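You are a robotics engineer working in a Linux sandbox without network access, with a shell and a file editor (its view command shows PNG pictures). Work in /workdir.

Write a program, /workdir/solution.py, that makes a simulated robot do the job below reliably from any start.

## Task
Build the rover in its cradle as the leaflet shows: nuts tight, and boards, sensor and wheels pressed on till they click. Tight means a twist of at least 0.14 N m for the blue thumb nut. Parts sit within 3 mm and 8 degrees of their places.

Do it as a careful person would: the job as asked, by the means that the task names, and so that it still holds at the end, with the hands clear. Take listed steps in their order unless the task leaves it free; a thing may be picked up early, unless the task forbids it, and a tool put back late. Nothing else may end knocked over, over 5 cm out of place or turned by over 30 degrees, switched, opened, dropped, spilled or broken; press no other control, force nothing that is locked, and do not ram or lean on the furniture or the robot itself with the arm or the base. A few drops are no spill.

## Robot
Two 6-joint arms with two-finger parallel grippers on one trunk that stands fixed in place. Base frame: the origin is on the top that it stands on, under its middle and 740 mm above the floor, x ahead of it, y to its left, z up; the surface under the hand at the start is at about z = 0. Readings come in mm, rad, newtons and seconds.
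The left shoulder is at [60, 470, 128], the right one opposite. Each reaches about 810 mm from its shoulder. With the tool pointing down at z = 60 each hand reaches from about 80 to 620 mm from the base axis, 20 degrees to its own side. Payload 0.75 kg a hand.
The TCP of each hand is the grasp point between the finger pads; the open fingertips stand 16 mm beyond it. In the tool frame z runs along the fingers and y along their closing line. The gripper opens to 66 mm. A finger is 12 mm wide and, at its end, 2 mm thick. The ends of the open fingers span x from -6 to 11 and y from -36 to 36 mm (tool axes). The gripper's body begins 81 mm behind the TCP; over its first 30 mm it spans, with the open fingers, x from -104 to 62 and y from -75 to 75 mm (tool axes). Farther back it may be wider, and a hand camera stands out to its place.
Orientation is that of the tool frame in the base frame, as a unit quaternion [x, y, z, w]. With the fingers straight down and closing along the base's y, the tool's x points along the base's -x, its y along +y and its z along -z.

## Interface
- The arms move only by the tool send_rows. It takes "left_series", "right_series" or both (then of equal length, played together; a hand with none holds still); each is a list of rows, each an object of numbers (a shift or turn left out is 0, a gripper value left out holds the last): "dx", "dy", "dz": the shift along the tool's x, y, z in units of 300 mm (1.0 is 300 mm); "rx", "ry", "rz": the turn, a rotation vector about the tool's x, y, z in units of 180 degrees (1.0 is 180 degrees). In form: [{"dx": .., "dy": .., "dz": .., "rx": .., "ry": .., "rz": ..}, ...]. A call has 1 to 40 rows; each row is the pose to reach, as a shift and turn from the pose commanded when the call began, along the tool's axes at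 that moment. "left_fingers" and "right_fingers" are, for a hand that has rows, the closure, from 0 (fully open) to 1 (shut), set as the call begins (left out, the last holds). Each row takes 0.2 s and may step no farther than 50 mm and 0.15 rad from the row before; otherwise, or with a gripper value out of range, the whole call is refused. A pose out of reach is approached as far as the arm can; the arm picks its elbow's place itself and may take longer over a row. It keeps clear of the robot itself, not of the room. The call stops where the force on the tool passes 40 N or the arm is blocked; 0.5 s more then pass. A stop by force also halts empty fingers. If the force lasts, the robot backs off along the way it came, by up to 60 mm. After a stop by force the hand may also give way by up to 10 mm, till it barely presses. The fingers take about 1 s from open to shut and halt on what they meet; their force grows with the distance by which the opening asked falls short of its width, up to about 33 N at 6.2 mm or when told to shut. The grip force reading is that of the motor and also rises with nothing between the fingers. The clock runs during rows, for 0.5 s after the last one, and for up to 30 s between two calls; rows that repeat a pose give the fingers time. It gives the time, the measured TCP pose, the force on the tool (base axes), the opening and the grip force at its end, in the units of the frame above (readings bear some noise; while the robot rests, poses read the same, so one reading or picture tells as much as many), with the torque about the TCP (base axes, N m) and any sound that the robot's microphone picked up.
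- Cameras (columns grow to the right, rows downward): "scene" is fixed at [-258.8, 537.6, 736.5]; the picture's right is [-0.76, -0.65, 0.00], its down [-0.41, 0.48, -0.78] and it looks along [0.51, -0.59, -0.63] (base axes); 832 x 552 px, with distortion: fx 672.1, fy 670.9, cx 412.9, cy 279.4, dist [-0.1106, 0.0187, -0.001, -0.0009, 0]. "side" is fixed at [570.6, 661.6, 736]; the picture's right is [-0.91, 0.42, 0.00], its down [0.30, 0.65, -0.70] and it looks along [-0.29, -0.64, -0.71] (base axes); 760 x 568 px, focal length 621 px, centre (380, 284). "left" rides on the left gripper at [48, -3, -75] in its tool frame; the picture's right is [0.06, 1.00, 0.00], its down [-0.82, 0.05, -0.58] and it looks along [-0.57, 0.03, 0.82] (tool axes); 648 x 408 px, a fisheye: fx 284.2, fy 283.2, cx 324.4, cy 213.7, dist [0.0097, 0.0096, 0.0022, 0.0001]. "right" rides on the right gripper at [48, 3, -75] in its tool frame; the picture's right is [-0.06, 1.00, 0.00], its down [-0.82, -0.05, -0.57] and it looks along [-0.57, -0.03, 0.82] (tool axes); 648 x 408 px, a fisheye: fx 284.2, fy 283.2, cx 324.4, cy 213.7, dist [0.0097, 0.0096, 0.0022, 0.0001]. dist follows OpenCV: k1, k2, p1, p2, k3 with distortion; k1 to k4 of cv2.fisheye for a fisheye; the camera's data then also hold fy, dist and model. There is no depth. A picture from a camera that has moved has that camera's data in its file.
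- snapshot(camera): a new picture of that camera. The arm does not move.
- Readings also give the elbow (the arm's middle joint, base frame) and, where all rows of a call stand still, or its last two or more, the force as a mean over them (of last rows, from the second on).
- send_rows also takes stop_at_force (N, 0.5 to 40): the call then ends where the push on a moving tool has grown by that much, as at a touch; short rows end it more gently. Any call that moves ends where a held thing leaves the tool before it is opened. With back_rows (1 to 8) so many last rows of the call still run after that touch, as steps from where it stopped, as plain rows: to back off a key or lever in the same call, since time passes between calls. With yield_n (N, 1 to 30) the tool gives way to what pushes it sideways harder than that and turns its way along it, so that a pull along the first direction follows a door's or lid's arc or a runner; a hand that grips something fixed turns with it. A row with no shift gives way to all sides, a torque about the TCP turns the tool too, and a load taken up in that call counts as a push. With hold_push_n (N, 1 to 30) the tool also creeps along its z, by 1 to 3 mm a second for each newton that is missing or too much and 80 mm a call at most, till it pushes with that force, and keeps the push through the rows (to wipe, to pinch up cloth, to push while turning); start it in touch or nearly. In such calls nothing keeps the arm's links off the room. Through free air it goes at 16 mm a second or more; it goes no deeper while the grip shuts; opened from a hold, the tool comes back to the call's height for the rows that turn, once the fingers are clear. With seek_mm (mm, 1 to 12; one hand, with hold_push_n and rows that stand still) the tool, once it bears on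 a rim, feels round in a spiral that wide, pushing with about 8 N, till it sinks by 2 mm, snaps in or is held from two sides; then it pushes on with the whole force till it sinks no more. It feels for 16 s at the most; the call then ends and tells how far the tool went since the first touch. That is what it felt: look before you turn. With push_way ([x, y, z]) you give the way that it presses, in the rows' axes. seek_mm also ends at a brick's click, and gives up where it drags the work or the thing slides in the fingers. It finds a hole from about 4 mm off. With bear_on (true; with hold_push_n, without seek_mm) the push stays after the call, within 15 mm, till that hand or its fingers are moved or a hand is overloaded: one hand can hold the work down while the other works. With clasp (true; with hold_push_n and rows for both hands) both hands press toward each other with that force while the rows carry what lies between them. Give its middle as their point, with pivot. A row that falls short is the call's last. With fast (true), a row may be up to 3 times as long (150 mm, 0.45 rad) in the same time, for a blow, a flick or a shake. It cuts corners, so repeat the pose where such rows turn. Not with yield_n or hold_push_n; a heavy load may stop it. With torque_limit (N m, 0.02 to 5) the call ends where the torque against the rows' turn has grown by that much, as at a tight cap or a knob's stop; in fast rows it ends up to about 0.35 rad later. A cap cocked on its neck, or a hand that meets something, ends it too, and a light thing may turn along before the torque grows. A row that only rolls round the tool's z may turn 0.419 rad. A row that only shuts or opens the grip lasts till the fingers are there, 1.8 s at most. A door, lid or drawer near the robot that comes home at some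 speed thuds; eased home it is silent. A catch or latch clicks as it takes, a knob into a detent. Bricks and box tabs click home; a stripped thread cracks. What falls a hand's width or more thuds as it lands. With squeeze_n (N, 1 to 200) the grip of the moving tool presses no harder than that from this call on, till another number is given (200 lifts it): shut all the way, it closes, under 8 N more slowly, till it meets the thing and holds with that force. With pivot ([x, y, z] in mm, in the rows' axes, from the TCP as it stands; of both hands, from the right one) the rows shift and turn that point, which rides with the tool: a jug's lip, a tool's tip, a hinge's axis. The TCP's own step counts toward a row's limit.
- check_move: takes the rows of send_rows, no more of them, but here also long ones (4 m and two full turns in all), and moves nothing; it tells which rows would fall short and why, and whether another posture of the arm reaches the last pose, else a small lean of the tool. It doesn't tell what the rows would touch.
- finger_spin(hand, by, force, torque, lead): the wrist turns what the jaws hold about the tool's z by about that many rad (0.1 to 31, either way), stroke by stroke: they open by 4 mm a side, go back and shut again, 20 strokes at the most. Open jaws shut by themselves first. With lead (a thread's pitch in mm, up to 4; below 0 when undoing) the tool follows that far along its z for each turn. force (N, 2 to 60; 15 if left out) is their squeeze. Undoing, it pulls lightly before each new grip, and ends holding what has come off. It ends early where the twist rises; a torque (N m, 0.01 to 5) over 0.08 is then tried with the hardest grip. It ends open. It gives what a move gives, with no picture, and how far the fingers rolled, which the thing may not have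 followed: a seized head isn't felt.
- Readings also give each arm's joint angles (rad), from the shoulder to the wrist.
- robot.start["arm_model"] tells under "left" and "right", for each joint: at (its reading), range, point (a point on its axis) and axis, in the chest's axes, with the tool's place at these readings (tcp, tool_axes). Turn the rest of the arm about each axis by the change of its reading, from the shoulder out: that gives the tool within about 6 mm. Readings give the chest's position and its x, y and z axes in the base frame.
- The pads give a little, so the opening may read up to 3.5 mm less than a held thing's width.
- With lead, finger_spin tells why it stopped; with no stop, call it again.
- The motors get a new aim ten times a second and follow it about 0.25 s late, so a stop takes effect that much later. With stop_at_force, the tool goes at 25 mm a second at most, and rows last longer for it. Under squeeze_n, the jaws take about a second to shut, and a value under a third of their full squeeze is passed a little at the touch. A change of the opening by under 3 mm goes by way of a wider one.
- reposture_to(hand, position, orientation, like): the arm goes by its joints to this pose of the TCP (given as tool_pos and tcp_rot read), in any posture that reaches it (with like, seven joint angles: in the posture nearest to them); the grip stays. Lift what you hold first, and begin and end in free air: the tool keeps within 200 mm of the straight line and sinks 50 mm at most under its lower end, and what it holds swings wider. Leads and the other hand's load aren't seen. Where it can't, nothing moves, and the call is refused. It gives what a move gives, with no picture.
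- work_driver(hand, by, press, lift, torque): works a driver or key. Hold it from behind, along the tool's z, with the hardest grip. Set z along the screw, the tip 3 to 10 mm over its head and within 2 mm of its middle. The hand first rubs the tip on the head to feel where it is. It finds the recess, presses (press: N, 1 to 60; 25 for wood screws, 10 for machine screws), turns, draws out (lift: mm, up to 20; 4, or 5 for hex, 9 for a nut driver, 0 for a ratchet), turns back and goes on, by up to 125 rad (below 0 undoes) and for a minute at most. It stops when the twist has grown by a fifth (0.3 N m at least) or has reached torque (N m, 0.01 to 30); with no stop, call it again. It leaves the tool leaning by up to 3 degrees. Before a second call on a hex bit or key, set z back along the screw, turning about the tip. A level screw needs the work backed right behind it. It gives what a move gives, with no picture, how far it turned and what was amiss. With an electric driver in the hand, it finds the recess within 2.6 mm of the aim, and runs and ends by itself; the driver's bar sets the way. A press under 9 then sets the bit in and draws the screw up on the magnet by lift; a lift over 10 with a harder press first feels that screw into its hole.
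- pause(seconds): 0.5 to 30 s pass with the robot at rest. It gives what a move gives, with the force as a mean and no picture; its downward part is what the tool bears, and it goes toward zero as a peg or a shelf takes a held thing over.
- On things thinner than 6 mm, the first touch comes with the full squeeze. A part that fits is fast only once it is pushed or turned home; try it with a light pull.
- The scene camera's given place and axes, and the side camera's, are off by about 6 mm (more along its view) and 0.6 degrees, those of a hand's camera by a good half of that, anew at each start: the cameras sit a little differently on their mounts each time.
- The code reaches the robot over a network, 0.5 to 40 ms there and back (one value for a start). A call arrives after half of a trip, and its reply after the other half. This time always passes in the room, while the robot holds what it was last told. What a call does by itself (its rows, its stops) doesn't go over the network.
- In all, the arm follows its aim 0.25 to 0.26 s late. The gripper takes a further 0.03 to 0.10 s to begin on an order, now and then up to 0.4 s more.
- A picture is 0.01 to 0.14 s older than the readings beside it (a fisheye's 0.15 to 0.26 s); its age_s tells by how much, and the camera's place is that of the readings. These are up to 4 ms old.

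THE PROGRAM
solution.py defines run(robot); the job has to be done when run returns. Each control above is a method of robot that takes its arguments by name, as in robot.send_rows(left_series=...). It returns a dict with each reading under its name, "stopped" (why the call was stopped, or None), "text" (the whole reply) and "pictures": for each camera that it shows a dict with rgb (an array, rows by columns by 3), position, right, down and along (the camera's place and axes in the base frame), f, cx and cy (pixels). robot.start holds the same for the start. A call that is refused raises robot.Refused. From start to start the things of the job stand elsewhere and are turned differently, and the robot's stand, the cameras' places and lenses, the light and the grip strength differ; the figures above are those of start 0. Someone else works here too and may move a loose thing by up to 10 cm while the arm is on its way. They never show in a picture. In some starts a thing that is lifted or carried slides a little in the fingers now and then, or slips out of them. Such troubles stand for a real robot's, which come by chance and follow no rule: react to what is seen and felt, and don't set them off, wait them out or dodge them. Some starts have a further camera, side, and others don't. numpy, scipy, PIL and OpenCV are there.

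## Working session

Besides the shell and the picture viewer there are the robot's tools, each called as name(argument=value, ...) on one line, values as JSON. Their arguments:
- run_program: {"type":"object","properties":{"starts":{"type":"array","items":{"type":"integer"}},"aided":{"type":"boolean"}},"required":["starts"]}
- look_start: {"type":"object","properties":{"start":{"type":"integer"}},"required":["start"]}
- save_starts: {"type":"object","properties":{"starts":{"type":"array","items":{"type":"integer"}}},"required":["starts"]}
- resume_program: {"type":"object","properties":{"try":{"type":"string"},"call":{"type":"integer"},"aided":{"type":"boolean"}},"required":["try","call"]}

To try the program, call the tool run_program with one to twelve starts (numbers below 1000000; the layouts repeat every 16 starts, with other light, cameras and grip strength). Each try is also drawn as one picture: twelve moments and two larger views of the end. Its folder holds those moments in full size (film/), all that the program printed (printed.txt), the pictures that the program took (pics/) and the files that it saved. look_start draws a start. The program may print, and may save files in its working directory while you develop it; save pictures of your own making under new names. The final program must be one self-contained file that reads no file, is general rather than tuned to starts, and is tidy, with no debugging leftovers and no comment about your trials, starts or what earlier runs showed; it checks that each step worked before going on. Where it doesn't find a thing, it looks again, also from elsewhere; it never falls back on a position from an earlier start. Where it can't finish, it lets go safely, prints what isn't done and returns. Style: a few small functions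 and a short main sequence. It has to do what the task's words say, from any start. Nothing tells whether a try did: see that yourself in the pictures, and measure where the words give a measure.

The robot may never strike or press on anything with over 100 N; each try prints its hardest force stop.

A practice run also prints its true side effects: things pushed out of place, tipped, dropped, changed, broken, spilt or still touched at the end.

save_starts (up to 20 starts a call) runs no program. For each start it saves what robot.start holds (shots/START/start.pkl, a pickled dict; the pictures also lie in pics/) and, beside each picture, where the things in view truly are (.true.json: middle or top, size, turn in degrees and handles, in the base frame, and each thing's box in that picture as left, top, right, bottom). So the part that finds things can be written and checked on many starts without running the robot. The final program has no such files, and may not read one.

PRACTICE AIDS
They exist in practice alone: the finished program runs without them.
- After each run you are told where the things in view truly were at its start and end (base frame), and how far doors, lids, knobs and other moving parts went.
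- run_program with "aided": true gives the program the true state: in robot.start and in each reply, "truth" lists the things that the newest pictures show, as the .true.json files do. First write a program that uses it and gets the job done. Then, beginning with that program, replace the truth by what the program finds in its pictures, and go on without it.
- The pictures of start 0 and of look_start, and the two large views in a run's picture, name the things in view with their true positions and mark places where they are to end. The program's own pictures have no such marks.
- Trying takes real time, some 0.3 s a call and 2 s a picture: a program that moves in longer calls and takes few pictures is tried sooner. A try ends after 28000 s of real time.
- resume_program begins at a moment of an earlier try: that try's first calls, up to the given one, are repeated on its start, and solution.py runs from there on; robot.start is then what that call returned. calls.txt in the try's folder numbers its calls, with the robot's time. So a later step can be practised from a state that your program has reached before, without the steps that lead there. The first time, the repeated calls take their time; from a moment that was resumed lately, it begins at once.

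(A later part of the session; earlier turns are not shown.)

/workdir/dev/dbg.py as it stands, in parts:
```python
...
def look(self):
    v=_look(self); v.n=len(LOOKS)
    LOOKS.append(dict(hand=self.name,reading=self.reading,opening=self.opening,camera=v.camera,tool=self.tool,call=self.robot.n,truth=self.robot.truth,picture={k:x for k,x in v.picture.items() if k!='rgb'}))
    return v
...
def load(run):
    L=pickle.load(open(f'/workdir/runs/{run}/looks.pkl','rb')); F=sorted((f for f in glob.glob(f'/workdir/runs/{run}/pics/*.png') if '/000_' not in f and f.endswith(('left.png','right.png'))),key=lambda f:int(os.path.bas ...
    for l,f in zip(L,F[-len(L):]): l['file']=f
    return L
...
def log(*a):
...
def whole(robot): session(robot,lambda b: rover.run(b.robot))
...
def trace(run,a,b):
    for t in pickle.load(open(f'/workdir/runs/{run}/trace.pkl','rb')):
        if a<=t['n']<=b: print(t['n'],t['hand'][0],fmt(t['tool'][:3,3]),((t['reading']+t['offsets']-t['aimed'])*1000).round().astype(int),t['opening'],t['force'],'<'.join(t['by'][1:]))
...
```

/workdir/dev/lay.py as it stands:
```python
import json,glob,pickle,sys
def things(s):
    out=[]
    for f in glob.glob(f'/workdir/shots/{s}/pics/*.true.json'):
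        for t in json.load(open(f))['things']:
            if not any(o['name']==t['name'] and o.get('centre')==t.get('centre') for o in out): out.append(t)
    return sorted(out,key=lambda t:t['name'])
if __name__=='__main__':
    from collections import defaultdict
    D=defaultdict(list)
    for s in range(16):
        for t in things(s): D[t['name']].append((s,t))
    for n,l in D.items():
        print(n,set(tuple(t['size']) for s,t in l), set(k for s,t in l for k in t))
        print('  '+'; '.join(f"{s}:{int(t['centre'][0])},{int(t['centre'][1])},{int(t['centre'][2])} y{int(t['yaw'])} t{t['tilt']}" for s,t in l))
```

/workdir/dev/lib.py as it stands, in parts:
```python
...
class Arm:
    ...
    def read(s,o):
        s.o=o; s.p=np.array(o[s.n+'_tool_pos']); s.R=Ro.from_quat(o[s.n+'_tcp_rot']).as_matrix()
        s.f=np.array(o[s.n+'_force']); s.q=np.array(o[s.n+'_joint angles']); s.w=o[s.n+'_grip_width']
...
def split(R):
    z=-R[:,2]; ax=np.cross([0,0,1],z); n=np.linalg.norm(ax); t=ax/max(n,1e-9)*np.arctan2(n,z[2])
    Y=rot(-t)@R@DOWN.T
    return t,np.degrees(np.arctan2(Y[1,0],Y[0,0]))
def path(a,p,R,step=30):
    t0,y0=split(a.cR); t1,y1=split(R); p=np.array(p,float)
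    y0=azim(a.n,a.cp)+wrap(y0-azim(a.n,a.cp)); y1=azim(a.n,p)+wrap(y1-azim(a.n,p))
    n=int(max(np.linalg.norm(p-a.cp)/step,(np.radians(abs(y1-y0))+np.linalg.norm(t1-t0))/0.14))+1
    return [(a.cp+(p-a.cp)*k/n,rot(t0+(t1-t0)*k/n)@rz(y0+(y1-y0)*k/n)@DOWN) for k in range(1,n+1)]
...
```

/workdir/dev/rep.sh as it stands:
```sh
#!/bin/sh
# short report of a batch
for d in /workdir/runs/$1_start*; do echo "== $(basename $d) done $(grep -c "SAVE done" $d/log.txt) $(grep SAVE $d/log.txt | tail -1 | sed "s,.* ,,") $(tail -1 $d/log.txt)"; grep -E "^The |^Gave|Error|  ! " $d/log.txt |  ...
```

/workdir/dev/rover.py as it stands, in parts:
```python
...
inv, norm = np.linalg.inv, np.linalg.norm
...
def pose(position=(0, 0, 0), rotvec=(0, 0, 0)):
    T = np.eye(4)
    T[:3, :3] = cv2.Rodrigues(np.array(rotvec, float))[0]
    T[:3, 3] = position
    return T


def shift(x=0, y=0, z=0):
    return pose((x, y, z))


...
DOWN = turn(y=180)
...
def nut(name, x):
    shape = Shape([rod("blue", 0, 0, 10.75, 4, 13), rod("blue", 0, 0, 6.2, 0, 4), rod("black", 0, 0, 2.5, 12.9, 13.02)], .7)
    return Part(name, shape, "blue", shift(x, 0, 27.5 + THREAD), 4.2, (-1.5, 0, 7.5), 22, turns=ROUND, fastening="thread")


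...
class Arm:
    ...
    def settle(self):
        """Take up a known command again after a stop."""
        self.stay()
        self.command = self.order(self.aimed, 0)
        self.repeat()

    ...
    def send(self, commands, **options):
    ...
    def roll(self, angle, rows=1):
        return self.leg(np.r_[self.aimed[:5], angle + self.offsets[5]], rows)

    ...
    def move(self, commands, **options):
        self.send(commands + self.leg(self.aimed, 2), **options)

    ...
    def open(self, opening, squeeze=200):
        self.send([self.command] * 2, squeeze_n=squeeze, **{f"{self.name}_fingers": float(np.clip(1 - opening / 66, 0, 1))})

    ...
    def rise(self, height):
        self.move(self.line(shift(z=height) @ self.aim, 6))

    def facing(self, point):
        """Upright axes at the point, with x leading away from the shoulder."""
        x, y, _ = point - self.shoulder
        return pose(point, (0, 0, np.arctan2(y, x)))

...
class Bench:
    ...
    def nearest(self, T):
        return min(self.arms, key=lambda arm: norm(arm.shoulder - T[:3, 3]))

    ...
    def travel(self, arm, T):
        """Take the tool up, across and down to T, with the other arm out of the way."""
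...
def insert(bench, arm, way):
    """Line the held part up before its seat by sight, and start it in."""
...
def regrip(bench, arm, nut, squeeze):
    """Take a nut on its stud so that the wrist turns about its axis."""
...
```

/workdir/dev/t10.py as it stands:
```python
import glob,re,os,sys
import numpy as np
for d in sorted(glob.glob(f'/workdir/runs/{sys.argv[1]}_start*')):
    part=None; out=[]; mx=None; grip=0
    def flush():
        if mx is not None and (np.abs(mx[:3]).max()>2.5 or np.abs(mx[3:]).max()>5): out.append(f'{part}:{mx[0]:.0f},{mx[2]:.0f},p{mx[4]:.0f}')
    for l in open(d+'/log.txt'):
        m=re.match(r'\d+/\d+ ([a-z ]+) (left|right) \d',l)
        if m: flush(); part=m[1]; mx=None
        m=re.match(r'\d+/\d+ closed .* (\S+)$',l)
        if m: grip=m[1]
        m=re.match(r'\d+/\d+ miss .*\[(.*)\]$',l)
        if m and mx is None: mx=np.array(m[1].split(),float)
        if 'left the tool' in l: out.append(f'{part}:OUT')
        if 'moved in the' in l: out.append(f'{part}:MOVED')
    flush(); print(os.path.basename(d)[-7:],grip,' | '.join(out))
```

```bash
cd /workdir/dev; sed -n '/\/135 twist/,/\/166 twist/p' ../runs/057_start58/log.txt | cut -c1-120 | head -48;  python3 - <<'E'
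from dbg import *
trace('057_start58',668,694)
E
```

```text
458/135 twist 0.17 [5, 7, 10, 10, 16, 11, 13, 17] 20.90 20.90
462/136 regrip [1.1 0.6 -0.2 -0.5 0.5 0.4] [149.0 -12.0 63.5]
481/136 twist 0.27 [7, 8, 8, 6, 11, 9, 11, 7, 9, 9, 10, 8, 9, 8, 7, 9, 14, 12] 20.50 20.50
485/137 regrip [0.5 -1.2 0.9 -0.2 -0.5 -0.0] [149.2 -11.6 63.5]
504/137 twist 0.17 [10, 9, 11, 5, 8, 9, 13, 8, 11, 12, 7, 2, 7, 10, 11, 9, 10, 12] 20.90 20.90
509/138 regrip [-0.5 0.3 1.1 -0.5 -0.9 0.3] [149.6 -11.3 63.1]
528/138 twist 0.17 [6, 10, 14, 11, 10, 12, 13, 13, 10, 12, 15, 8, 6, 8, 13, 13, 14, 11] 20.70 20.70
533/139 regrip [-0.9 0.6 0.9 -0.5 -1.0 0.5] [149.4 -11.5 62.6]
552/139 twist 0.17 [10, 13, 15, 7, 10, 10, 10, 10, 13, 6, 8, 8, 7, 8, 10, 14, 13, 6] 20.90 20.70
557/140 regrip [-0.9 0.5 -0.0 -0.5 -1.1 0.3] [149.4 -11.5 61.9]
566/140 twist 0.17 [9, 9, 11, 10, 12, 8, 12, 19] 20.90 20.70
570/141 regrip [1.6 1.0 -0.5 -0.6 0.7 0.4] [148.8 -11.8 61.0]
572/142 pick [3.6 -2.4 0.9 0.2 0.4 -0.8] [-2.0 0.9 0.6 -0.0 0.2 0.2]
574/143 pick [-0.0 -2.1 0.7 0.3 -0.1 -1.4] [-3.1 0.4 1.0 -0.1 0.3 0.4]
576/144 pick [-0.4 -1.0 -0.5 -0.1 -0.1 -2.1] [-3.5 0.1 0.7 -0.3 0.2 0.5]
578/145 pick [1.0 -0.5 -0.3 -0.2 0.3 -1.6] [-3.7 0.6 0.6 -0.2 0.3 0.5]
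580/146 regrip [0.8 -0.2 1.2 0.3 -0.5 0.6] [149.1 -11.4 60.7]
599/146 twist 0.27 [14, 9, 8, 17, 23, 24, 26, 23, 20, 20, 18, 10, 15, 14, 11, 16, 13, 12] 20.90 20.90
603/147 regrip [0.6 -1.0 4.1 0.1 0.2 0.2] [149.0 -11.4 61.4]
607/147 twist 0.17 [16, 24] 20.70 20.90
611/148 regrip [1.5 1.7 -2.0 0.6 -0.3 0.1] [149.2 -11.0 61.0]
613/149 pick [2.7 -2.9 0.5 0.4 0.1 -0.6] [-1.9 -0.1 0.4 -0.1 0.1 0.3]
615/150 pick [-0.2 -2.1 0.8 -0.0 0.2 -0.4] [-2.7 -0.2 1.0 -0.2 0.2 0.4]
617/151 pick [1.4 -1.2 0.6 -0.3 -0.1 -0.7] [-3.5 0.2 1.2 -0.2 0.2 0.4]
619/152 pick [-0.1 -0.5 -1.1 -0.1 0.2 -0.5] [-3.8 0.1 0.6 -0.1 0.3 0.5]
621/153 regrip [-0.4 -1.0 0.9 0.8 -0.2 0.5] [149.4 -10.5 60.6]
640/153 twist 0.27 [25, 20, 15, 15, 13, 15, 17, 12, 9, 12, 14, 10, 17, 14, 15, 13, 13, 13] 20.70 20.70
644/154 regrip [2.3 -2.0 4.3 -0.1 0.7 0.4] [149.4 -11.6 61.5]
646/155 pick [2.4 3.3 1.1 0.0 0.8 2.4] [-2.1 -0.1 0.7 -0.2 0.2 0.4]
648/156 pick [1.5 1.0 0.4 -0.2 0.3 0.7] [-2.9 -0.5 0.9 -0.3 0.3 0.4]
650/157 pick [-1.0 1.7 0.6 0.0 -0.1 1.6] [-3.3 -0.1 1.2 -0.2 0.3 0.5]
652/158 pick [0.3 0.5 -0.3 0.2 -0.1 0.3] [-3.6 0.3 1.1 -0.2 0.2 0.6]
654/159 regrip [-0.3 0.6 0.1 -0.0 -0.8 0.8] [149.3 -11.9 61.2]
656/159 twist 0.17 [23] 20.90 20.70
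660/160 regrip [1.9 2.2 0.9 -0.4 0.5 0.2] [149.1 -11.4 60.9]
662/161 pick [2.2 -3.3 0.6 0.2 0.4 -0.6] [-1.9 0.4 0.3 -0.0 0.2 0.3]
664/162 pick [0.9 -2.0 0.8 0.2 0.0 -0.5] [-3.1 0.1 0.8 -0.1 0.3 0.5]
666/163 pick [1.9 0.7 0.7 -0.3 0.2 0.5] [-3.2 1.2 1.2 0.0 0.3 0.7]
668/164 pick [-0.5 -1.4 1.1 -0.1 -0.2 -0.9] [-3.7 0.2 1.7 -0.1 0.3 0.7]
670/165 regrip [1.3 0.5 -0.9 0.4 -0.3 0.6] [148.9 -11.5 60.8]
675/165 twist 0.27 [12, 10, 17, 27] 20.90 20.50
679/166 regrip [1.1 -0.4 0.7 0.3 -0.2 0.7] [149.1 -11.3 60.8]
692/166 twist 0.27 [20, 14, 15, 19, 26, 26, 21, 17, 11, 12, 22, 29] 20.90 20.70
669 r [148.4 -11.6 81.7] [-6 -6 13 -6 -8  7] 32.7 [-0.6, -5.9, -0.6] move<straddle<regrip
671 r [148.9 -11.2 81.7] [ -7  -6  13  -5 -10   6] 20.9 [0.7, -1.8, 1.5] open<regrip<stroke
672 r [148.8 -11.4 81.1] [-6 -4 13 -8 -9  2] 20.9 [-0.3, -7.5, 6.1] twists<stroke<<genexpr>
673 r [148.9 -11.0 80.4] [-6  0  9 -8 -6  5] 20.7 [-1.3, -7.7, 5.7] twists<stroke<<genexpr>
674 r [149.0 -11.0 80.0] [-7  1  9 -5 -6 -3] 20.7 [0.3, -4.9, 7.1] twists<stroke<<genexpr>
675 r [149.2 -11.4 80.0] [-7  1  9 -6 -4 -6] 20.5 [1.2, -4.0, 6.4] twists<stroke<<genexpr>
676 r [149.3 -11.4 80.1] [-7  1  8 -7 -3  1] 20.5 [0.7, -8.1, -0.3] move<stroke<<genexpr>
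677 r [149.1 -11.4 80.0] [-7  1  8 -6 -3  1] 32.4 [-0.2, -1.3, -0.4] open<stroke<<genexpr>
678 r [149.2 -10.7 80.1] [-7  1  8 -6 -6  7] 32.4 [-0.6, -6.3, -1.3] move<stroke<<genexpr>
680 r [149.1 -10.7 80.0] [-7  1  8 -6 -6 -2] 20.9 [-0.9, -4.8, -0.3] open<regrip<stroke
681 r [148.9 -10.3 79.6] [-5  2  8 -8 -8  1] 20.9 [-0.1, -0.9, 5.5] twists<stroke<<genexpr>
682 r [148.8 -9.8 79.6] [ -6   2   8  -6 -10   1] 20.9 [1.7, 1.4, 6.0] twists<stroke<<genexpr>
683 r [149.0 -10.2 79.4] [-5  3  8 -8 -9  0] 20.7 [0.7, -0.9, 6.1] twists<stroke<<genexpr>
684 r [149.0 -10.3 79.3] [-6  3  8 -8 -9  1] 20.7 [0.8, -1.6, 4.8] twists<stroke<<genexpr>
685 r [149.1 -10.0 78.7] [ -6   4   8  -8 -10  -5] 20.7 [1.8, -0.4, 6.1] twists<stroke<<genexpr>
686 r [149.2 -9.9 78.6] [ -6   5   7  -8 -11  -2] 20.9 [1.7, -1.8, 5.3] twists<stroke<<genexpr>
687 r [149.2 -9.8 78.5] [ -6   5   8  -8 -12   2] 20.9 [1.9, 2.2, 5.2] twists<stroke<<genexpr>
688 r [149.4 -9.8 78.1] [ -6   5   9  -7 -13   2] 20.9 [3.7, 7.6, 7.2] twists<stroke<<genexpr>
689 r [149.4 -10.2 77.7] [ -7   5  10  -7 -14   1] 20.7 [1.0, 4.0, 4.6] twists<stroke<<genexpr>
690 r [149.3 -10.8 77.6] [ -7   5  11  -7 -11   3] 20.7 [2.1, 3.2, 4.7] twists<stroke<<genexpr>
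691 r [149.2 -11.4 77.7] [-7  5 11 -7 -8  0] 20.5 [1.3, -2.4, 3.4] twists<stroke<<genexpr>
692 r [148.9 -11.5 77.5] [-6  5 11 -8 -8  3] 20.7 [1.6, 0.1, 6.8] twists<stroke<<genexpr>
693 r [148.9 -11.3 77.8] [-6 10  2 -8  3  4] 20.5 [0.5, -3.5, -0.5] move<stroke<<genexpr>
694 r [148.7 -10.8 78.0] [-6  9  2 -6  1  4] 32.4 [-0.6, -4.9, -1.2] open<stroke<<genexpr>
```

```bash
cd /workdir; cat >> dev/dbg.py <<'E'
def nutcheck():
    """after both nuts: twist each with torque_limit .14 and log by truth how far it turned"""
    old=rover.tighten; S={}
    def tighten(b,nut):
        S.setdefault('shape',b.rover.shape); S[nut.name]=nut
        old(b,nut)
        if nut.name!='rear nut': return
        keep,b.rover.shape=b.rover.shape,S['shape']
        try:
            for n in (S['front nut'],nut):
                arm=b.nearest(n.pose); b.travel(arm,arm.facing(n.pose[:3,3])@shift(z=50)@DOWN); arm.open(33); arm.move(arm.roll(-.7)); regrip(b,arm,n,200)
                def yaw():
                    arm.look(); return min((t for t in b.robot.truth if 'nut' in t['name']),key=lambda t:norm(t['centre'][:2]-n.pose[:2,3]))['yaw']
                y0,a0=yaw(),arm.reading[5]
                with suppress(Setback): arm.send(arm.roll(.5,38),torque_limit=.14)
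                tq,a1,why=arm.torque,arm.reading[5],arm.reply['stopped']
                arm.open(33); arm.settle(); log('NUTCHECK',n.name,'turned',(y0-yaw()+180)%360-180,'wrist',float(np.degrees(a1-a0)),tq,bool(why)); arm.rise(35)
        finally: b.rover.shape=keep
    rover.tighten=tighten
E
cat > solution.py <<'E'
import sys; sys.path.insert(0,'/workdir/dev')
from dbg import *
def run(robot): nutcheck(); whole(robot)
E
```

```text
(no output)
```

run_program(starts=[68,69,70,71,72,74,75,76,77,78,79,80], aided=true)

```text
start 68: the program ran to its end; ended at 1682 s after 1048 calls; force stops 0; side effects: none; picture: runs/061_start68/film.png
truly, at the start (base frame, mm): gear motor middle [170.0, 30.0, 11.0], turned -163.0 degrees; spacer sleeve middle [191.0, -75.0, 11.0], turned 169.0 degrees; gear motor middle [232.0, -190.0, 11.0], turned 28.0 degrees; spacer sleeve middle [326.0, 154.0, 11.0], turned 31.0 degrees; battery pack middle [453.0, 70.0, 9.0], turned 26.0 degrees; rover deck middle [466.0, 271.0, 17.0], turned -136.0 degrees; rover wheel middle [390.0, 135.0, 27.0], turned 0.0 degrees; blue thumb nut middle [106.0, -15.0, 7.0], turned -172.0 degrees; rover wheel middle [390.0, -255.0, 27.0], turned 0.0 degrees; blue thumb nut middle [171.0, -24.0, 7.0], turned -83.0 degrees; rover controller board middle [68.0, -92.0, 5.0], turned 79.0 degrees; motor shield middle [324.0, -431.0, 10.0], turned -11.0 degrees; distance sensor middle [401.0, -185.0, 14.0], turned -144.0 degrees; rover chassis middle [339.0, -60.0, 45.0], turned -90.0 degrees; rover leaflet middle [615.0, -139.0, 133.0], turned -91.0 degrees
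truly, at the end (base frame, mm): gear motor middle [376.0, -10.0, 45.0], turned 92.0 degrees; spacer sleeve middle [292.0, -60.0, 45.0], turned -131.0 degrees; gear motor middle [377.0, -109.0, 45.0], turned 90.0 degrees; spacer sleeve middle [408.0, -59.0, 45.0], turned -8.0 degrees; battery pack middle [350.0, -60.0, 43.0], turned 91.0 degrees; rover deck middle [350.0, -60.0, 63.0], turned -89.0 degrees; rover wheel middle [397.0, 9.0, 45.0], turned 4.0 degrees; blue thumb nut middle [408.0, -59.0, 68.0], turned 98.0 degrees; rover wheel middle [399.0, -127.0, 45.0], turned 2.0 degrees; blue thumb nut middle [292.0, -60.0, 68.0], turned -122.0 degrees; rover controller board middle [350.0, -60.0, 71.0], turned -89.0 degrees; motor shield middle [350.0, -60.0, 80.0], turned -89.0 degrees; distance sensor middle [266.0, -61.0, 48.0], turned -89.0 degrees; rover chassis middle [338.0, -60.0, 45.0], turned -89.0 degrees; rover leaflet middle [615.0, -139.0, 133.0], turned -91.0 degrees

start 69: the program ran to its end; ended at 1753 s after 1052 calls; force stops 0; side effects: none; picture: runs/061_start69/film.png
truly, at the start (base frame, mm): gear motor middle [170.0, 76.0, 11.0], turned 165.0 degrees; spacer sleeve middle [94.0, -123.0, 11.0], turned 23.0 degrees; gear motor middle [245.0, -281.0, 11.0], turned -32.0 degrees; spacer sleeve middle [310.0, 114.0, 11.0], turned -32.0 degrees; battery pack middle [454.0, 54.0, 9.0], turned -179.0 degrees; rover deck middle [403.0, 287.0, 16.0], turned 66.0 degrees; rover wheel middle [390.0, 135.0, 27.0], turned 0.0 degrees; blue thumb nut middle [482.0, -211.0, 7.0], turned -50.0 degrees; rover wheel middle [390.0, -255.0, 27.0], turned 0.0 degrees; blue thumb nut middle [438.0, -149.0, 7.0], turned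 -79.0 degrees; rover controller board middle [243.0, -433.0, 5.0], turned 45.0 degrees; motor shield middle [274.0, -193.0, 10.0], turned -87.0 degrees; distance sensor middle [378.0, -405.0, 14.0], turned 28.0 degrees; rover chassis middle [339.0, -60.0, 45.0], turned -90.0 degrees; rover leaflet middle [657.0, 73.0, 133.0], turned -90.0 degrees
truly, at the end (base frame, mm): gear motor middle [376.0, -10.0, 45.0], turned 92.0 degrees; spacer sleeve middle [407.0, -60.0, 45.0], turned 56.0 degrees; gear motor middle [377.0, -109.0, 45.0], turned 89.0 degrees; spacer sleeve middle [292.0, -60.0, 45.0], turned -46.0 degrees; battery pack middle [350.0, -60.0, 43.0], turned -90.0 degrees; rover deck middle [349.0, -61.0, 63.0], turned -90.0 degrees; rover wheel middle [397.0, 8.0, 45.0], turned 3.0 degrees; blue thumb nut middle [408.0, -60.0, 68.0], turned 15.0 degrees; rover wheel middle [398.0, -128.0, 45.0], turned 1.0 degrees; blue thumb nut middle [292.0, -60.0, 68.0], turned -55.0 degrees; rover controller board middle [350.0, -61.0, 71.0], turned -90.0 degrees; motor shield middle [349.0, -61.0, 80.0], turned -90.0 degrees; distance sensor middle [266.0, -60.0, 48.0], turned -90.0 degrees; rover chassis middle [338.0, -60.0, 45.0], turned -90.0 degrees

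start 70: the program ran to its end; ended at 2063 s after 1291 calls; force stops 0; side effects: none; picture: runs/061_start70/film.png
truly, at the start (base frame, mm): gear motor middle [233.0, 174.0, 11.0], turned 176.0 degrees; spacer sleeve middle [89.0, 80.0, 11.0], turned 85.0 degrees; gear motor middle [281.0, -225.0, 11.0], turned 8.0 degrees; spacer sleeve middle [366.0, 122.0, 11.0], turned 143.0 degrees; battery pack middle [72.0, 270.0, 9.0], turned -113.0 degrees; rover deck middle [320.0, 379.0, 17.0], turned 50.0 degrees; rover wheel middle [340.0, 235.0, 27.0], turned 0.0 degrees; blue thumb nut middle [187.0, -298.0, 7.0], turned -127.0 degrees; rover wheel middle [340.0, -155.0, 27.0], turned 0.0 degrees; blue thumb nut middle [298.0, 163.0, 7.0], turned 170.0 degrees; rover controller board middle [103.0, -139.0, 5.0], turned -162.0 degrees; motor shield middle [202.0, -152.0, 10.0], turned -57.0 degrees; distance sensor middle [391.0, -249.0, 14.0], turned 24.0 degrees; rover chassis middle [289.0, 40.0, 45.0], turned -90.0 degrees; rover leaflet middle [533.0, 53.0, 133.0], turned -87.0 degrees
truly, at the end (base frame, mm): gear motor middle [327.0, 90.0, 45.0], turned 91.0 degrees; spacer sleeve middle [242.0, 40.0, 45.0], turned -100.0 degrees; gear motor middle [327.0, -9.0, 45.0], turned 89.0 degrees; spacer sleeve middle [358.0, 40.0, 45.0], turned -13.0 degrees; battery pack middle [300.0, 40.0, 43.0], turned -90.0 degrees; rover deck middle [300.0, 40.0, 63.0], turned -90.0 degrees; rover wheel middle [348.0, 109.0, 45.0], turned 3.0 degrees; blue thumb nut middle [242.0, 40.0, 68.0], turned -33.0 degrees; rover wheel middle [348.0, -28.0, 45.0], turned 1.0 degrees; blue thumb nut middle [358.0, 40.0, 68.0], turned -72.0 degrees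; rover controller board middle [301.0, 40.0, 71.0], turned -90.0 degrees; motor shield middle [300.0, 40.0, 80.0], turned -90.0 degrees; distance sensor middle [216.0, 40.0, 48.0], turned -89.0 degrees; rover chassis middle [288.0, 40.0, 45.0], turned -90.0 degrees

start 71: the program ran to its end; ended at 1862 s after 1126 calls; force stops 0; side effects: none; picture: runs/061_start71/film.png
truly, at the start (base frame, mm): gear motor middle [156.0, 204.0, 11.0], turned 145.0 degrees; spacer sleeve middle [448.0, -151.0, 11.0], turned -23.0 degrees; gear motor middle [171.0, -225.0, 11.0], turned 25.0 degrees; spacer sleeve middle [267.0, 116.0, 11.0], turned -162.0 degrees; battery pack middle [184.0, -132.0, 9.0], turned 158.0 degrees; rover deck middle [330.0, 371.0, 13.0], turned -36.0 degrees; rover wheel middle [340.0, 185.0, 27.0], turned 0.0 degrees; blue thumb nut middle [165.0, 64.0, 7.0], turned -28.0 degrees; rover wheel middle [340.0, -205.0, 27.0], turned 0.0 degrees; blue thumb nut middle [273.0, -147.0, 7.0], turned -144.0 degrees; rover controller board middle [-11.0, -283.0, 5.0], turned 25.0 degrees; motor shield middle [348.0, -345.0, 10.0], turned -42.0 degrees; distance sensor middle [436.0, 29.0, 14.0], turned 148.0 degrees; rover chassis middle [289.0, -10.0, 45.0], turned -90.0 degrees; rover leaflet middle [585.0, -54.0, 133.0], turned -93.0 degrees
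truly, at the end (base frame, mm): gear motor middle [328.0, 39.0, 45.0], turned 90.0 degrees; gear motor middle [326.0, -60.0, 45.0], turned 88.0 degrees; spacer sleeve middle [242.0, -10.0, 45.0], turned -178.0 degrees; battery pack middle [300.0, -10.0, 43.0], turned 89.0 degrees; rover deck middle [300.0, -11.0, 63.0], turned -91.0 degrees; rover wheel middle [349.0, 57.0, 45.0], turned 2.0 degrees; blue thumb nut middle [242.0, -10.0, 68.0], turned 17.0 degrees; rover wheel middle [347.0, -79.0, 45.0], turned 1.0 degrees; blue thumb nut middle [358.0, -11.0, 68.0], turned 146.0 degrees; rover controller board middle [301.0, -11.0, 71.0], turned -91.0 degrees; motor shield middle [300.0, -11.0, 80.0], turned -91.0 degrees; distance sensor middle [216.0, -9.0, 48.0], turned -91.0 degrees; rover chassis middle [288.0, -10.0, 45.0], turned -91.0 degrees

start 72: the program ran to its end; ended at 2165 s after 1253 calls; force stops 0; side effects: none; picture: runs/061_start72/film.png
truly, at the start (base frame, mm): gear motor middle [167.0, 69.0, 11.0], turned -154.0 degrees; spacer sleeve middle [296.0, 99.0, 11.0], turned -51.0 degrees; gear motor middle [198.0, -262.0, 11.0], turned 28.0 degrees; spacer sleeve middle [485.0, 156.0, 11.0], turned 125.0 degrees; battery pack middle [118.0, 150.0, 9.0], turned 87.0 degrees; rover deck middle [353.0, 237.0, 20.0], turned -174.0 degrees; rover wheel middle [390.0, 135.0, 27.0], turned 0.0 degrees; blue thumb nut middle [171.0, -71.0, 7.0], turned -143.0 degrees; rover wheel middle [390.0, -255.0, 27.0], turned 0.0 degrees; blue thumb nut middle [319.0, -268.0, 7.0], turned -96.0 degrees; rover controller board middle [284.0, -449.0, 5.0], turned 6.0 degrees; motor shield middle [415.0, -413.0, 10.0], turned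 -62.0 degrees; distance sensor middle [252.0, -346.0, 14.0], turned 1.0 degrees; rover chassis middle [339.0, -60.0, 45.0], turned -90.0 degrees; rover leaflet middle [619.0, -109.0, 133.0], turned -93.0 degrees
truly, at the end (base frame, mm): gear motor middle [376.0, -10.0, 45.0], turned 92.0 degrees; spacer sleeve middle [292.0, -60.0, 45.0], turned -96.0 degrees; gear motor middle [377.0, -109.0, 45.0], turned 89.0 degrees; spacer sleeve middle [408.0, -60.0, 45.0], turned 156.0 degrees; battery pack middle [350.0, -60.0, 43.0], turned -90.0 degrees; rover deck middle [349.0, -61.0, 63.0], turned -90.0 degrees; rover wheel middle [397.0, 8.0, 45.0], turned 3.0 degrees; blue thumb nut middle [408.0, -60.0, 68.0], turned -124.0 degrees; rover wheel middle [398.0, -128.0, 45.0], turned 2.0 degrees; blue thumb nut middle [292.0, -60.0, 68.0], turned -161.0 degrees; rover controller board middle [350.0, -61.0, 71.0], turned -89.0 degrees; motor shield middle [349.0, -61.0, 80.0], turned -89.0 degrees; distance sensor middle [266.0, -60.0, 48.0], turned -90.0 degrees; rover chassis middle [338.0, -60.0, 45.0], turned -90.0 degrees

start 74: the program ran to its end; ended at 1792 s after 1093 calls; force stops 0; side effects: none; picture: runs/061_start74/film.png
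truly, at the start (base frame, mm): gear motor middle [154.0, 191.0, 11.0], turned -172.0 degrees; spacer sleeve middle [324.0, -43.0, 11.0], turned 175.0 degrees; gear motor middle [29.0, -201.0, 11.0], turned -10.0 degrees; spacer sleeve middle [39.0, 239.0, 11.0], turned 104.0 degrees; battery pack middle [-12.0, 108.0, 9.0], turned 17.0 degrees; rover deck middle [271.0, 341.0, 15.0], turned -27.0 degrees; rover wheel middle [240.0, 185.0, 27.0], turned 0.0 degrees; blue thumb nut middle [328.0, 140.0, 7.0], turned -57.0 degrees; rover wheel middle [240.0, -205.0, 27.0], turned 0.0 degrees; blue thumb nut middle [201.0, 136.0, 7.0], turned 162.0 degrees; rover controller board middle [15.0, -321.0, 5.0], turned -23.0 degrees; motor shield middle [145.0, -290.0, 10.0], turned -81.0 degrees; distance sensor middle [312.0, -332.0, 14.0], turned -127.0 degrees; rover chassis middle [189.0, -10.0, 45.0], turned -90.0 degrees; rover leaflet middle [478.0, 35.0, 133.0], turned -86.0 degrees
truly, at the end (base frame, mm): gear motor middle [227.0, 40.0, 45.0], turned 91.0 degrees; spacer sleeve middle [142.0, -10.0, 45.0], turned -57.0 degrees; gear motor middle [227.0, -59.0, 45.0], turned 89.0 degrees; spacer sleeve middle [257.0, -10.0, 45.0], turned 43.0 degrees; battery pack middle [200.0, -10.0, 43.0], turned 90.0 degrees; rover deck middle [200.0, -11.0, 63.0], turned -90.0 degrees; rover wheel middle [248.0, 58.0, 45.0], turned 1.0 degrees; blue thumb nut middle [142.0, -10.0, 68.0], turned -108.0 degrees; rover wheel middle [248.0, -78.0, 45.0], turned 1.0 degrees; blue thumb nut middle [258.0, -10.0, 68.0], turned 108.0 degrees; rover controller board middle [201.0, -11.0, 71.0], turned -90.0 degrees; motor shield middle [200.0, -11.0, 80.0], turned -90.0 degrees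; distance sensor middle [116.0, -10.0, 48.0], turned -90.0 degrees; rover leaflet middle [478.0, 35.0, 133.0], turned -86.0 degrees

start 75: the program ran to its end; ended at 1932 s after 1174 calls; force stops 0; side effects: none; picture: runs/061_start75/film.png
truly, at the start (base frame, mm): gear motor middle [78.0, 247.0, 11.0], turned 166.0 degrees; spacer sleeve middle [20.0, 170.0, 11.0], turned 71.0 degrees; gear motor middle [48.0, -83.0, 11.0], turned -6.0 degrees; spacer sleeve middle [348.0, 171.0, 11.0], turned 27.0 degrees; battery pack middle [31.0, 310.0, 9.0], turned 79.0 degrees; rover deck middle [222.0, 399.0, 15.0], turned 150.0 degrees; rover wheel middle [240.0, 235.0, 27.0], turned 0.0 degrees; blue thumb nut middle [259.0, 137.0, 7.0], turned 112.0 degrees; rover wheel middle [240.0, -155.0, 27.0], turned 0.0 degrees; blue thumb nut middle [268.0, -204.0, 7.0], turned 11.0 degrees; rover controller board middle [-54.0, -254.0, 5.0], turned 28.0 degrees; motor shield middle [282.0, -335.0, 10.0], turned 32.0 degrees; distance sensor middle [297.0, -78.0, 14.0], turned -129.0 degrees; rover leaflet middle [495.0, -11.0, 133.0], turned -91.0 degrees; rover chassis middle [189.0, 40.0, 45.0], turned -90.0 degrees
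truly, at the end (base frame, mm): gear motor middle [226.0, 90.0, 45.0], turned 92.0 degrees; spacer sleeve middle [258.0, 41.0, 45.0], turned 129.0 degrees; gear motor middle [227.0, -9.0, 45.0], turned 89.0 degrees; spacer sleeve middle [142.0, 40.0, 45.0], turned 89.0 degrees; battery pack middle [200.0, 41.0, 43.0], turned 90.0 degrees; rover deck middle [199.0, 40.0, 63.0], turned -90.0 degrees; rover wheel middle [247.0, 109.0, 45.0], turned 2.0 degrees; blue thumb nut middle [142.0, 40.0, 68.0], turned 172.0 degrees; rover wheel middle [248.0, -27.0, 45.0], turned 1.0 degrees; blue thumb nut middle [258.0, 41.0, 68.0], turned 67.0 degrees; rover controller board middle [200.0, 40.0, 71.0], turned -89.0 degrees; motor shield middle [199.0, 40.0, 80.0], turned -89.0 degrees; distance sensor middle [116.0, 40.0, 48.0], turned -90.0 degrees; rover chassis middle [188.0, 40.0, 45.0], turned -90.0 degrees

start 76: the program ran to its end; ended at 2076 s after 1215 calls; force stops 0; side effects: none; picture: runs/061_start76/film.png
truly, at the start (base frame, mm): gear motor middle [266.0, 121.0, 11.0], turned 138.0 degrees; spacer sleeve middle [173.0, 218.0, 11.0], turned -7.0 degrees; gear motor middle [153.0, -145.0, 11.0], turned -6.0 degrees; spacer sleeve middle [203.0, 203.0, 11.0], turned 80.0 degrees; battery pack middle [128.0, 33.0, 9.0], turned 10.0 degrees; rover deck middle [464.0, 383.0, 13.0], turned 158.0 degrees; rover wheel middle [390.0, 185.0, 27.0], turned 0.0 degrees; blue thumb nut middle [431.0, -100.0, 7.0], turned 158.0 degrees; rover wheel middle [390.0, -205.0, 27.0], turned 0.0 degrees; blue thumb nut middle [423.0, 124.0, 7.0], turned 117.0 degrees; rover controller board middle [365.0, -316.0, 5.0], turned 117.0 degrees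; motor shield middle [504.0, -397.0, 10.0], turned -66.0 degrees; distance sensor middle [502.0, -62.0, 14.0], turned -83.0 degrees; rover chassis middle [339.0, -10.0, 45.0], turned -90.0 degrees; rover leaflet middle [656.0, 27.0, 133.0], turned -89.0 degrees
truly, at the end (base frame, mm): gear motor middle [376.0, 40.0, 45.0], turned 91.0 degrees; spacer sleeve middle [408.0, -10.0, 45.0], turned -17.0 degrees; gear motor middle [377.0, -59.0, 45.0], turned 90.0 degrees; spacer sleeve middle [292.0, -10.0, 45.0], turned 36.0 degrees; battery pack middle [350.0, -10.0, 43.0], turned 90.0 degrees; rover deck middle [350.0, -10.0, 63.0], turned -90.0 degrees; rover wheel middle [398.0, 59.0, 45.0], turned 4.0 degrees; blue thumb nut middle [408.0, -9.0, 68.0], turned 33.0 degrees; rover wheel middle [398.0, -78.0, 45.0], turned 1.0 degrees; blue thumb nut middle [292.0, -10.0, 68.0], turned -23.0 degrees; rover controller board middle [351.0, -10.0, 71.0], turned -90.0 degrees; motor shield middle [350.0, -10.0, 80.0], turned -90.0 degrees; distance sensor middle [266.0, -10.0, 48.0], turned -90.0 degrees

start 77: the program ran to its end; ended at 1762 s after 1077 calls; force stops 0; side effects: none; picture: runs/061_start77/film.png
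truly, at the start (base frame, mm): gear motor middle [138.0, 112.0, 11.0], turned -153.0 degrees; spacer sleeve middle [154.0, 49.0, 11.0], turned -27.0 degrees; gear motor middle [186.0, -186.0, 11.0], turned -19.0 degrees; spacer sleeve middle [200.0, -65.0, 11.0], turned -80.0 degrees; battery pack middle [418.0, 106.0, 9.0], turned -116.0 degrees; rover deck middle [475.0, 341.0, 15.0], turned -13.0 degrees; rover wheel middle [390.0, 185.0, 27.0], turned 0.0 degrees; blue thumb nut middle [310.0, -212.0, 7.0], turned 39.0 degrees; rover wheel middle [390.0, -205.0, 27.0], turned 0.0 degrees; blue thumb nut middle [260.0, 98.0, 7.0], turned 89.0 degrees; rover controller board middle [268.0, -338.0, 5.0], turned -77.0 degrees; motor shield middle [63.0, -245.0, 10.0], turned -76.0 degrees; distance sensor middle [443.0, -282.0, 14.0], turned 159.0 degrees; rover chassis middle [339.0, -10.0, 45.0], turned -90.0 degrees; rover leaflet middle [627.0, -71.0, 133.0], turned -95.0 degrees
truly, at the end (base frame, mm): gear motor middle [376.0, 40.0, 45.0], turned 92.0 degrees; spacer sleeve middle [408.0, -8.0, 45.0], turned -16.0 degrees; gear motor middle [378.0, -59.0, 45.0], turned 90.0 degrees; spacer sleeve middle [292.0, -11.0, 45.0], turned -123.0 degrees; battery pack middle [350.0, -10.0, 43.0], turned 91.0 degrees; rover deck middle [349.0, -10.0, 63.0], turned -89.0 degrees; rover wheel middle [397.0, 59.0, 45.0], turned 3.0 degrees; blue thumb nut middle [408.0, -9.0, 68.0], turned -80.0 degrees; rover wheel middle [399.0, -77.0, 45.0], turned 2.0 degrees; blue thumb nut middle [292.0, -10.0, 68.0], turned 80.0 degrees; rover controller board middle [350.0, -10.0, 71.0], turned -89.0 degrees; motor shield middle [349.0, -10.0, 80.0], turned -89.0 degrees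; distance sensor middle [266.0, -10.0, 48.0], turned -90.0 degrees

start 78: the program ran to its end; ended at 2462 s after 1443 calls; force stops 0; side effects: none; picture: runs/061_start78/film.png
truly, at the start (base frame, mm): gear motor middle [282.0, 181.0, 11.0], turned 169.0 degrees; spacer sleeve middle [474.0, 92.0, 11.0], turned -45.0 degrees; gear motor middle [265.0, -167.0, 11.0], turned -26.0 degrees; spacer sleeve middle [454.0, -148.0, 11.0], turned 49.0 degrees; battery pack middle [390.0, 132.0, 9.0], turned -101.0 degrees; rover deck middle [285.0, 306.0, 7.0], turned 18.0 degrees; rover wheel middle [390.0, 185.0, 27.0], turned 0.0 degrees; blue thumb nut middle [322.0, -257.0, 7.0], turned 114.0 degrees; rover wheel middle [390.0, -205.0, 27.0], turned 0.0 degrees; blue thumb nut middle [157.0, -28.0, 7.0], turned 164.0 degrees; rover controller board middle [296.0, -379.0, 5.0], turned 141.0 degrees; motor shield middle [149.0, -301.0, 10.0], turned -23.0 degrees; distance sensor middle [477.0, -95.0, 14.0], turned 46.0 degrees; rover chassis middle [339.0, -10.0, 45.0], turned -90.0 degrees; rover leaflet middle [647.0, -15.0, 133.0], turned -95.0 degrees
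truly, at the end (base frame, mm): gear motor middle [377.0, 39.0, 45.0], turned -180.0 degrees; gear motor middle [377.0, -60.0, 45.0], turned 9.0 degrees; spacer sleeve middle [292.0, -10.0, 45.0], turned -40.0 degrees; battery pack middle [349.0, -11.0, 43.0], turned 90.0 degrees; rover deck middle [349.0, -11.0, 63.0], turned -90.0 degrees; rover wheel middle [390.0, 185.0, 27.0], turned 0.0 degrees; blue thumb nut middle [292.0, -10.0, 68.0], turned -163.0 degrees; rover wheel middle [390.0, -205.0, 27.0], turned 0.0 degrees; blue thumb nut middle [408.0, -11.0, 68.0], turned 124.0 degrees; rover controller board middle [350.0, -11.0, 71.0], turned -90.0 degrees; motor shield middle [83.0, -317.0, 10.0], turned -20.0 degrees; distance sensor middle [266.0, -10.0, 48.0], turned -91.0 degrees
truly, parts that move: door lever turns from 0 (shut) to 40 (open) degrees: -0 at the start, -0 to -0 on the way, -0 at the end

start 79: the program ran to its end; ended at 1855 s after 1131 calls; force stops 0; side effects: none; picture: runs/061_start79/film.png
truly, at the start (base frame, mm): gear motor middle [106.0, 36.0, 11.0], turned -154.0 degrees; spacer sleeve middle [243.0, 72.0, 11.0], turned 37.0 degrees; gear motor middle [156.0, -156.0, 11.0], turned 9.0 degrees; spacer sleeve middle [342.0, 46.0, 11.0], turned -82.0 degrees; battery pack middle [453.0, -17.0, 9.0], turned 153.0 degrees; rover deck middle [246.0, 236.0, 14.0], turned 104.0 degrees; rover wheel middle [340.0, 135.0, 27.0], turned 0.0 degrees; blue thumb nut middle [155.0, -348.0, 7.0], turned 139.0 degrees; rover wheel middle [340.0, -255.0, 27.0], turned 0.0 degrees; blue thumb nut middle [499.0, -343.0, 7.0], turned 169.0 degrees; rover controller board middle [242.0, -278.0, 5.0], turned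 -139.0 degrees; motor shield middle [309.0, -461.0, 10.0], turned 179.0 degrees; distance sensor middle [413.0, -297.0, 14.0], turned 121.0 degrees; rover chassis middle [289.0, -60.0, 45.0], turned -90.0 degrees; rover leaflet middle [615.0, 34.0, 133.0], turned -91.0 degrees
truly, at the end (base frame, mm): gear motor middle [326.0, -10.0, 45.0], turned 92.0 degrees; spacer sleeve middle [241.0, -60.0, 45.0], turned 98.0 degrees; gear motor middle [327.0, -109.0, 45.0], turned 90.0 degrees; spacer sleeve middle [358.0, -59.0, 45.0], turned -158.0 degrees; battery pack middle [300.0, -60.0, 43.0], turned 90.0 degrees; rover deck middle [299.0, -60.0, 63.0], turned -89.0 degrees; rover wheel middle [347.0, 9.0, 45.0], turned 3.0 degrees; blue thumb nut middle [242.0, -60.0, 68.0], turned -100.0 degrees; rover wheel middle [349.0, -127.0, 45.0], turned 2.0 degrees; blue thumb nut middle [358.0, -59.0, 68.0], turned 169.0 degrees; rover controller board middle [300.0, -60.0, 71.0], turned -89.0 degrees; motor shield middle [299.0, -60.0, 80.0], turned -89.0 degrees; distance sensor middle [216.0, -60.0, 48.0], turned -90.0 degrees; rover chassis middle [288.0, -60.0, 45.0], turned -89.0 degrees

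start 80: the program ran to its end; ended at 1791 s after 1054 calls; force stops 0; side effects: none; picture: runs/061_start80/film.png
truly, at the start (base frame, mm): gear motor middle [257.0, 181.0, 11.0], turned 155.0 degrees; spacer sleeve middle [252.0, 122.0, 11.0], turned -116.0 degrees; gear motor middle [246.0, -209.0, 11.0], turned -27.0 degrees; spacer sleeve middle [195.0, 13.0, 11.0], turned 32.0 degrees; battery pack middle [138.0, 156.0, 9.0], turned 18.0 degrees; rover deck middle [489.0, 297.0, 12.0], turned -171.0 degrees; rover wheel middle [390.0, 135.0, 27.0], turned 0.0 degrees; blue thumb nut middle [430.0, -403.0, 7.0], turned -14.0 degrees; rover wheel middle [390.0, -255.0, 27.0], turned 0.0 degrees; blue thumb nut middle [512.0, -75.0, 7.0], turned -144.0 degrees; rover controller board middle [472.0, -174.0, 5.0], turned -146.0 degrees; motor shield middle [493.0, -333.0, 10.0], turned 145.0 degrees; distance sensor middle [418.0, 40.0, 14.0], turned -140.0 degrees; rover chassis middle [339.0, -60.0, 45.0], turned -90.0 degrees; rover leaflet middle [649.0, -95.0, 133.0], turned -90.0 degrees
truly, at the end (base frame, mm): gear motor middle [377.0, -10.0, 45.0], turned 91.0 degrees; spacer sleeve middle [408.0, -60.0, 45.0], turned -101.0 degrees; gear motor middle [377.0, -110.0, 45.0], turned 90.0 degrees; spacer sleeve middle [292.0, -61.0, 45.0], turned -56.0 degrees; battery pack middle [350.0, -60.0, 43.0], turned -90.0 degrees; rover deck middle [350.0, -61.0, 63.0], turned -90.0 degrees; rover wheel middle [398.0, 8.0, 45.0], turned 2.0 degrees; blue thumb nut middle [408.0, -60.0, 68.0], turned -19.0 degrees; rover wheel middle [399.0, -128.0, 45.0], turned 2.0 degrees; blue thumb nut middle [292.0, -60.0, 68.0], turned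 111.0 degrees; rover controller board middle [350.0, -61.0, 71.0], turned -90.0 degrees; motor shield middle [350.0, -61.0, 80.0], turned -90.0 degrees; distance sensor middle [266.0, -61.0, 48.0], turned -91.0 degrees; rover chassis middle [338.0, -60.0, 45.0], turned -90.0 degrees
```

```bash
cd /workdir; dev/rep.sh 061 150 12 | grep -v "is built"; python3 dev/t10.py 061; for d in runs/061_*; do echo ${d: -2} $(grep NUTCHECK $d/log.txt | cut -d' ' -f3,5-); done; grep -A5 -E "^[0-9/]+ deck" runs/061_*/log.txt | grep closed | cut -c15-
```

```text
== 061_start68 done 13 t=1673 real 2446 cpu 94
== 061_start69 done 13 t=1743 real 2481 cpu 94
== 061_start70 done 13 t=2054 real 2768 cpu 110
      1 The left motor: it does not go all the way in.
== 061_start71 done 13 t=1853 real 2468 cpu 102
      1   ! 156 send_rows {'stopped': 'stopped in row 11 (right hand): the held thing left the tool; the commanded pose is now the measured one'}
      1 The battery: the right arm was stopped.
      1 The shield: it has moved in the fingers.
== 061_start72 done 13 t=2155 real 2734 cpu 131
      4 The battery: it does not go all the way in.
      1 The rear sleeve: it has moved in the fingers.
      1 The left wheel: the rover is not where it was.
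      1   ! 1212 send_rows {'heard': 'pop'}
== 061_start74 done 13 t=1783 real 2411 cpu 101
      1 The sensor: it lies the other way round.
== 061_start75 done 13 t=1923 real 2551 cpu 114
      1 The deck: it does not go all the way in.
== 061_start76 done 13 t=2066 real 2796 cpu 117
      1 The rear sleeve: it is not where it was.
      1 The left wheel: the rover is not where it was.
      1   ! 1175 send_rows {'heard': 'pop'}
== 061_start77 done 13 t=1753 real 2407 cpu 93
== 061_start78 done 10 t=1464 real 2838 cpu 111
      1 The shield: it is not where it was.
      6 The shield: it is nowhere to be seen.
      1 Gave up: the shield could not be mounted. Not done: shield, right wheel, left wheel.
== 061_start79 done 13 t=1845 real 2472 cpu 96
      1 The left motor: it is not where it was.
== 061_start80 done 13 t=1782 real 2410 cpu 107
      1 The left motor: it does not go all the way in.
start68 24.50 
start69 29.10 
start70 32.70 
start71 27.40 battery:OUT | deck:-0,4,p1 | controller:0,6,p2 | shield:MOVED
start72 28.90 rear sleeve:MOVED
start74 23.00 
start75 31.70 
start76 23.30 
start77 29.80 
start78 33.20 
start79 32.70 
start80 32.60 left motor:-1,4,p2
68 front turned 2.00 wrist 32.37 -0.08 True rear turned 0.00 wrist 5.10 -0.08 True
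69 front turned 4.00 wrist 24.69 -0.07 True rear turned 8.00 wrist 70.99 0.33 False
70 front turned 4.00 wrist 4.18 -0.12 True rear turned 3.00 wrist 16.90 -0.15 True
71 front turned 7.00 wrist 18.51 -0.18 True rear turned 2.00 wrist 1.89 -0.17 True
72 front turned 1.00 wrist 9.51 -0.15 True rear turned 9.00 wrist 24.01 -0.12 True
74 front turned 2.00 wrist 6.13 -0.13 True rear turned 1.00 wrist 16.56 -0.07 True
75 front turned 2.00 wrist 14.90 -0.04 True rear turned 2.00 wrist 16.33 -0.17 True
76 front turned 1.00 wrist 24.41 -0.13 True rear turned 0.00 wrist 20.63 -0.11 True
77 front turned 4.00 wrist 15.81 -0.15 True rear turned 4.00 wrist 13.81 -0.18 True
78 front turned 3.00 wrist 15.41 -0.12 True rear turned 0.00 wrist 17.42 -0.02 True
79 front turned 4.00 wrist 14.15 -0.14 True rear turned 2.00 wrist 3.78 -0.07 True
80 front turned 1.00 wrist 8.48 -0.21 True rear turned 1.00 wrist 7.62 -0.14 True
68/log.txt-270/92 closed [0.9 -5.1 0.4 -0.4 -0.6 -0.4] 55.20 23.70
69/log.txt-246/92 closed [-1.6 0.3 -4.1 -0.0 0.1 -0.0] 55.00 28.70
70/log.txt-337/127 closed [-2.2 -4.3 -2.1 -0.3 0.1 -0.7] 54.70 32.50
71/log.txt-283/105 closed [0.0 0.3 -3.8 -0.0 0.1 0.1] 55.00 26.90
72/log.txt-510/176 closed [1.2 -2.1 -4.8 -0.2 -0.1 -0.0] 54.90 29.10
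74/log.txt-269/103 closed [0.6 -2.0 -3.3 -0.2 -0.2 -0.3] 55.10 22.90
75/log.txt-320/107 closed [1.2 -1.1 -3.5 -0.2 -0.2 -0.2] 54.90 32.20
75/log.txt-370/122 closed [0.2 -0.3 -4.2 -0.0 -0.2 0.1] 54.90 32.40
76/log.txt-286/108 closed [0.8 0.9 -3.9 0.1 -0.3 -0.1] 55.00 23.20
77/log.txt-266/101 closed [1.1 1.3 -2.5 0.1 -0.1 0.0] 55.00 29.80
78/log.txt-245/90 closed [-0.1 -0.5 -0.3 -0.3 -0.0 -0.0] 54.90 33.20
79/log.txt-276/102 closed [0.6 -1.1 -3.0 -0.3 0.0 -0.4] 54.90 32.80
80/log.txt-294/105 closed [2.6 0.2 -0.7 0.1 -0.9 0.1] 54.70 33.70
```

```bash
cd /workdir; for s in 69 71 72; do grep -E "twist|NUTCHECK|torque" runs/061_start$s/log.txt | awk 'NF<22 || /torque/' | cut -c1-230; echo; done; cd dev; python3 - <<'E'
from dbg import *
import re
for s in (69,71,72):
    run=f'061_start{s}'; L=load(run); txt=open(f'/workdir/runs/{run}/log.txt').read(); o=[]
    for m in re.finditer(r'^\d+/(\d+) twist (\S+) (\[.*\]) .*',txt,re.M):
        i=int(m[1]); c=L[i]['tool'][:2,3]
        g=lambda l:min((t for t in l['truth'] if 'nut' in t['name']),key=lambda t:norm(t['centre'][:2]-c))['yaw']
        if len(m[3].split())<18: o.append((i,round((g(L[i])-g(L[i+1])+20)%360-20)))
    print(s,o)
E
```

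```text
524/130 twist 0.16 [7, 9, 17] 21.10 20.60
543/136 twist 0.26 [16, 19, 25, 27] 20.40 20.40
553/137 twist 0.26 [14, 15, 18, 21, 28] 20.90 20.40
813/166 twist 0.16 [9, 11, 13, 21] 21.10 20.60
833/172 twist 0.26 [13, 11, 21, 27] 20.90 20.40
844/173 twist 0.26 [22, 16, 12, 23, 22, 29] 20.90 20.40
  ! 862 send_rows {'stopped': 'stopped in row 15 (right hand): the torque grew by the amount asked; the commanded pose is now the measured one'}
865/180 NUTCHECK front nut turned 4.00 wrist 24.69 -0.07 True
887/188 NUTCHECK rear nut turned 8.00 wrist 70.99 0.33 False

371/131 twist 0.19 [19] 21.10 21.10
580/149 twist 0.19 [17, 14, 9, 11, 16, 14, 16, 11, 12, 17, 15, 18, 14, 13, 19] 20.70 20.70
615/151 twist 0.19 [12, 16, 15, 12, 12, 14, 20] 21.10 20.70
633/154 twist 0.29 [20, 24, 25, 21, 27, 26, 23, 33] 20.70 20.30
640/155 twist 0.29 [20, 32] 20.70 20.30
889/179 twist 0.19 [15, 28] 21.10 20.70
900/180 twist 0.29 [13, 24, 27, 29, 31] 20.70 20.30
918/185 twist 0.29 [27, 20, 19, 28, 31] 21.10 20.70
  ! 936 send_rows {'stopped': 'stopped in row 11 (right hand): the torque grew by the amount asked; the commanded pose is now the measured one'}
939/192 NUTCHECK front nut turned 7.00 wrist 18.51 -0.18 True
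  ! 952 send_rows {'stopped': 'stopped in row 3 (right hand): the torque grew by the amount asked; the commanded pose is now the measured one'}
955/197 NUTCHECK rear nut turned 2.00 wrist 1.89 -0.17 True

777/211 twist 0.27 [21, 22, 22, 25, 17, 16, 16, 27] 21.00 20.20
784/212 twist 0.27 [22, 29] 20.70 20.20
1024/234 twist 0.17 [12, 28] 20.70 20.70
1031/235 twist 0.27 [15, 28] 20.70 20.20
1043/238 twist 0.27 [15, 21, 28] 20.70 20.20
  ! 1059 send_rows {'stopped': 'stopped in row 6 (right hand): the torque grew by the amount asked; the commanded pose is now the measured one'}
1062/244 NUTCHECK front nut turned 1.00 wrist 9.51 -0.15 True
  ! 1074 send_rows {'stopped': 'stopped in row 15 (right hand): the torque grew by the amount asked; the commanded pose is now the measured one'}
1077/249 NUTCHECK rear nut turned 9.00 wrist 24.01 -0.12 True

69 [(130, 40), (136, 18), (137, 5), (166, 56), (172, 5), (173, 7)]
71 [(131, 17), (149, 256), (151, 112), (154, 26), (155, 3), (179, 21), (180, 11), (185, 3)]
72 [(211, 18), (212, 3), (234, 31), (235, 1), (238, 4)]
```

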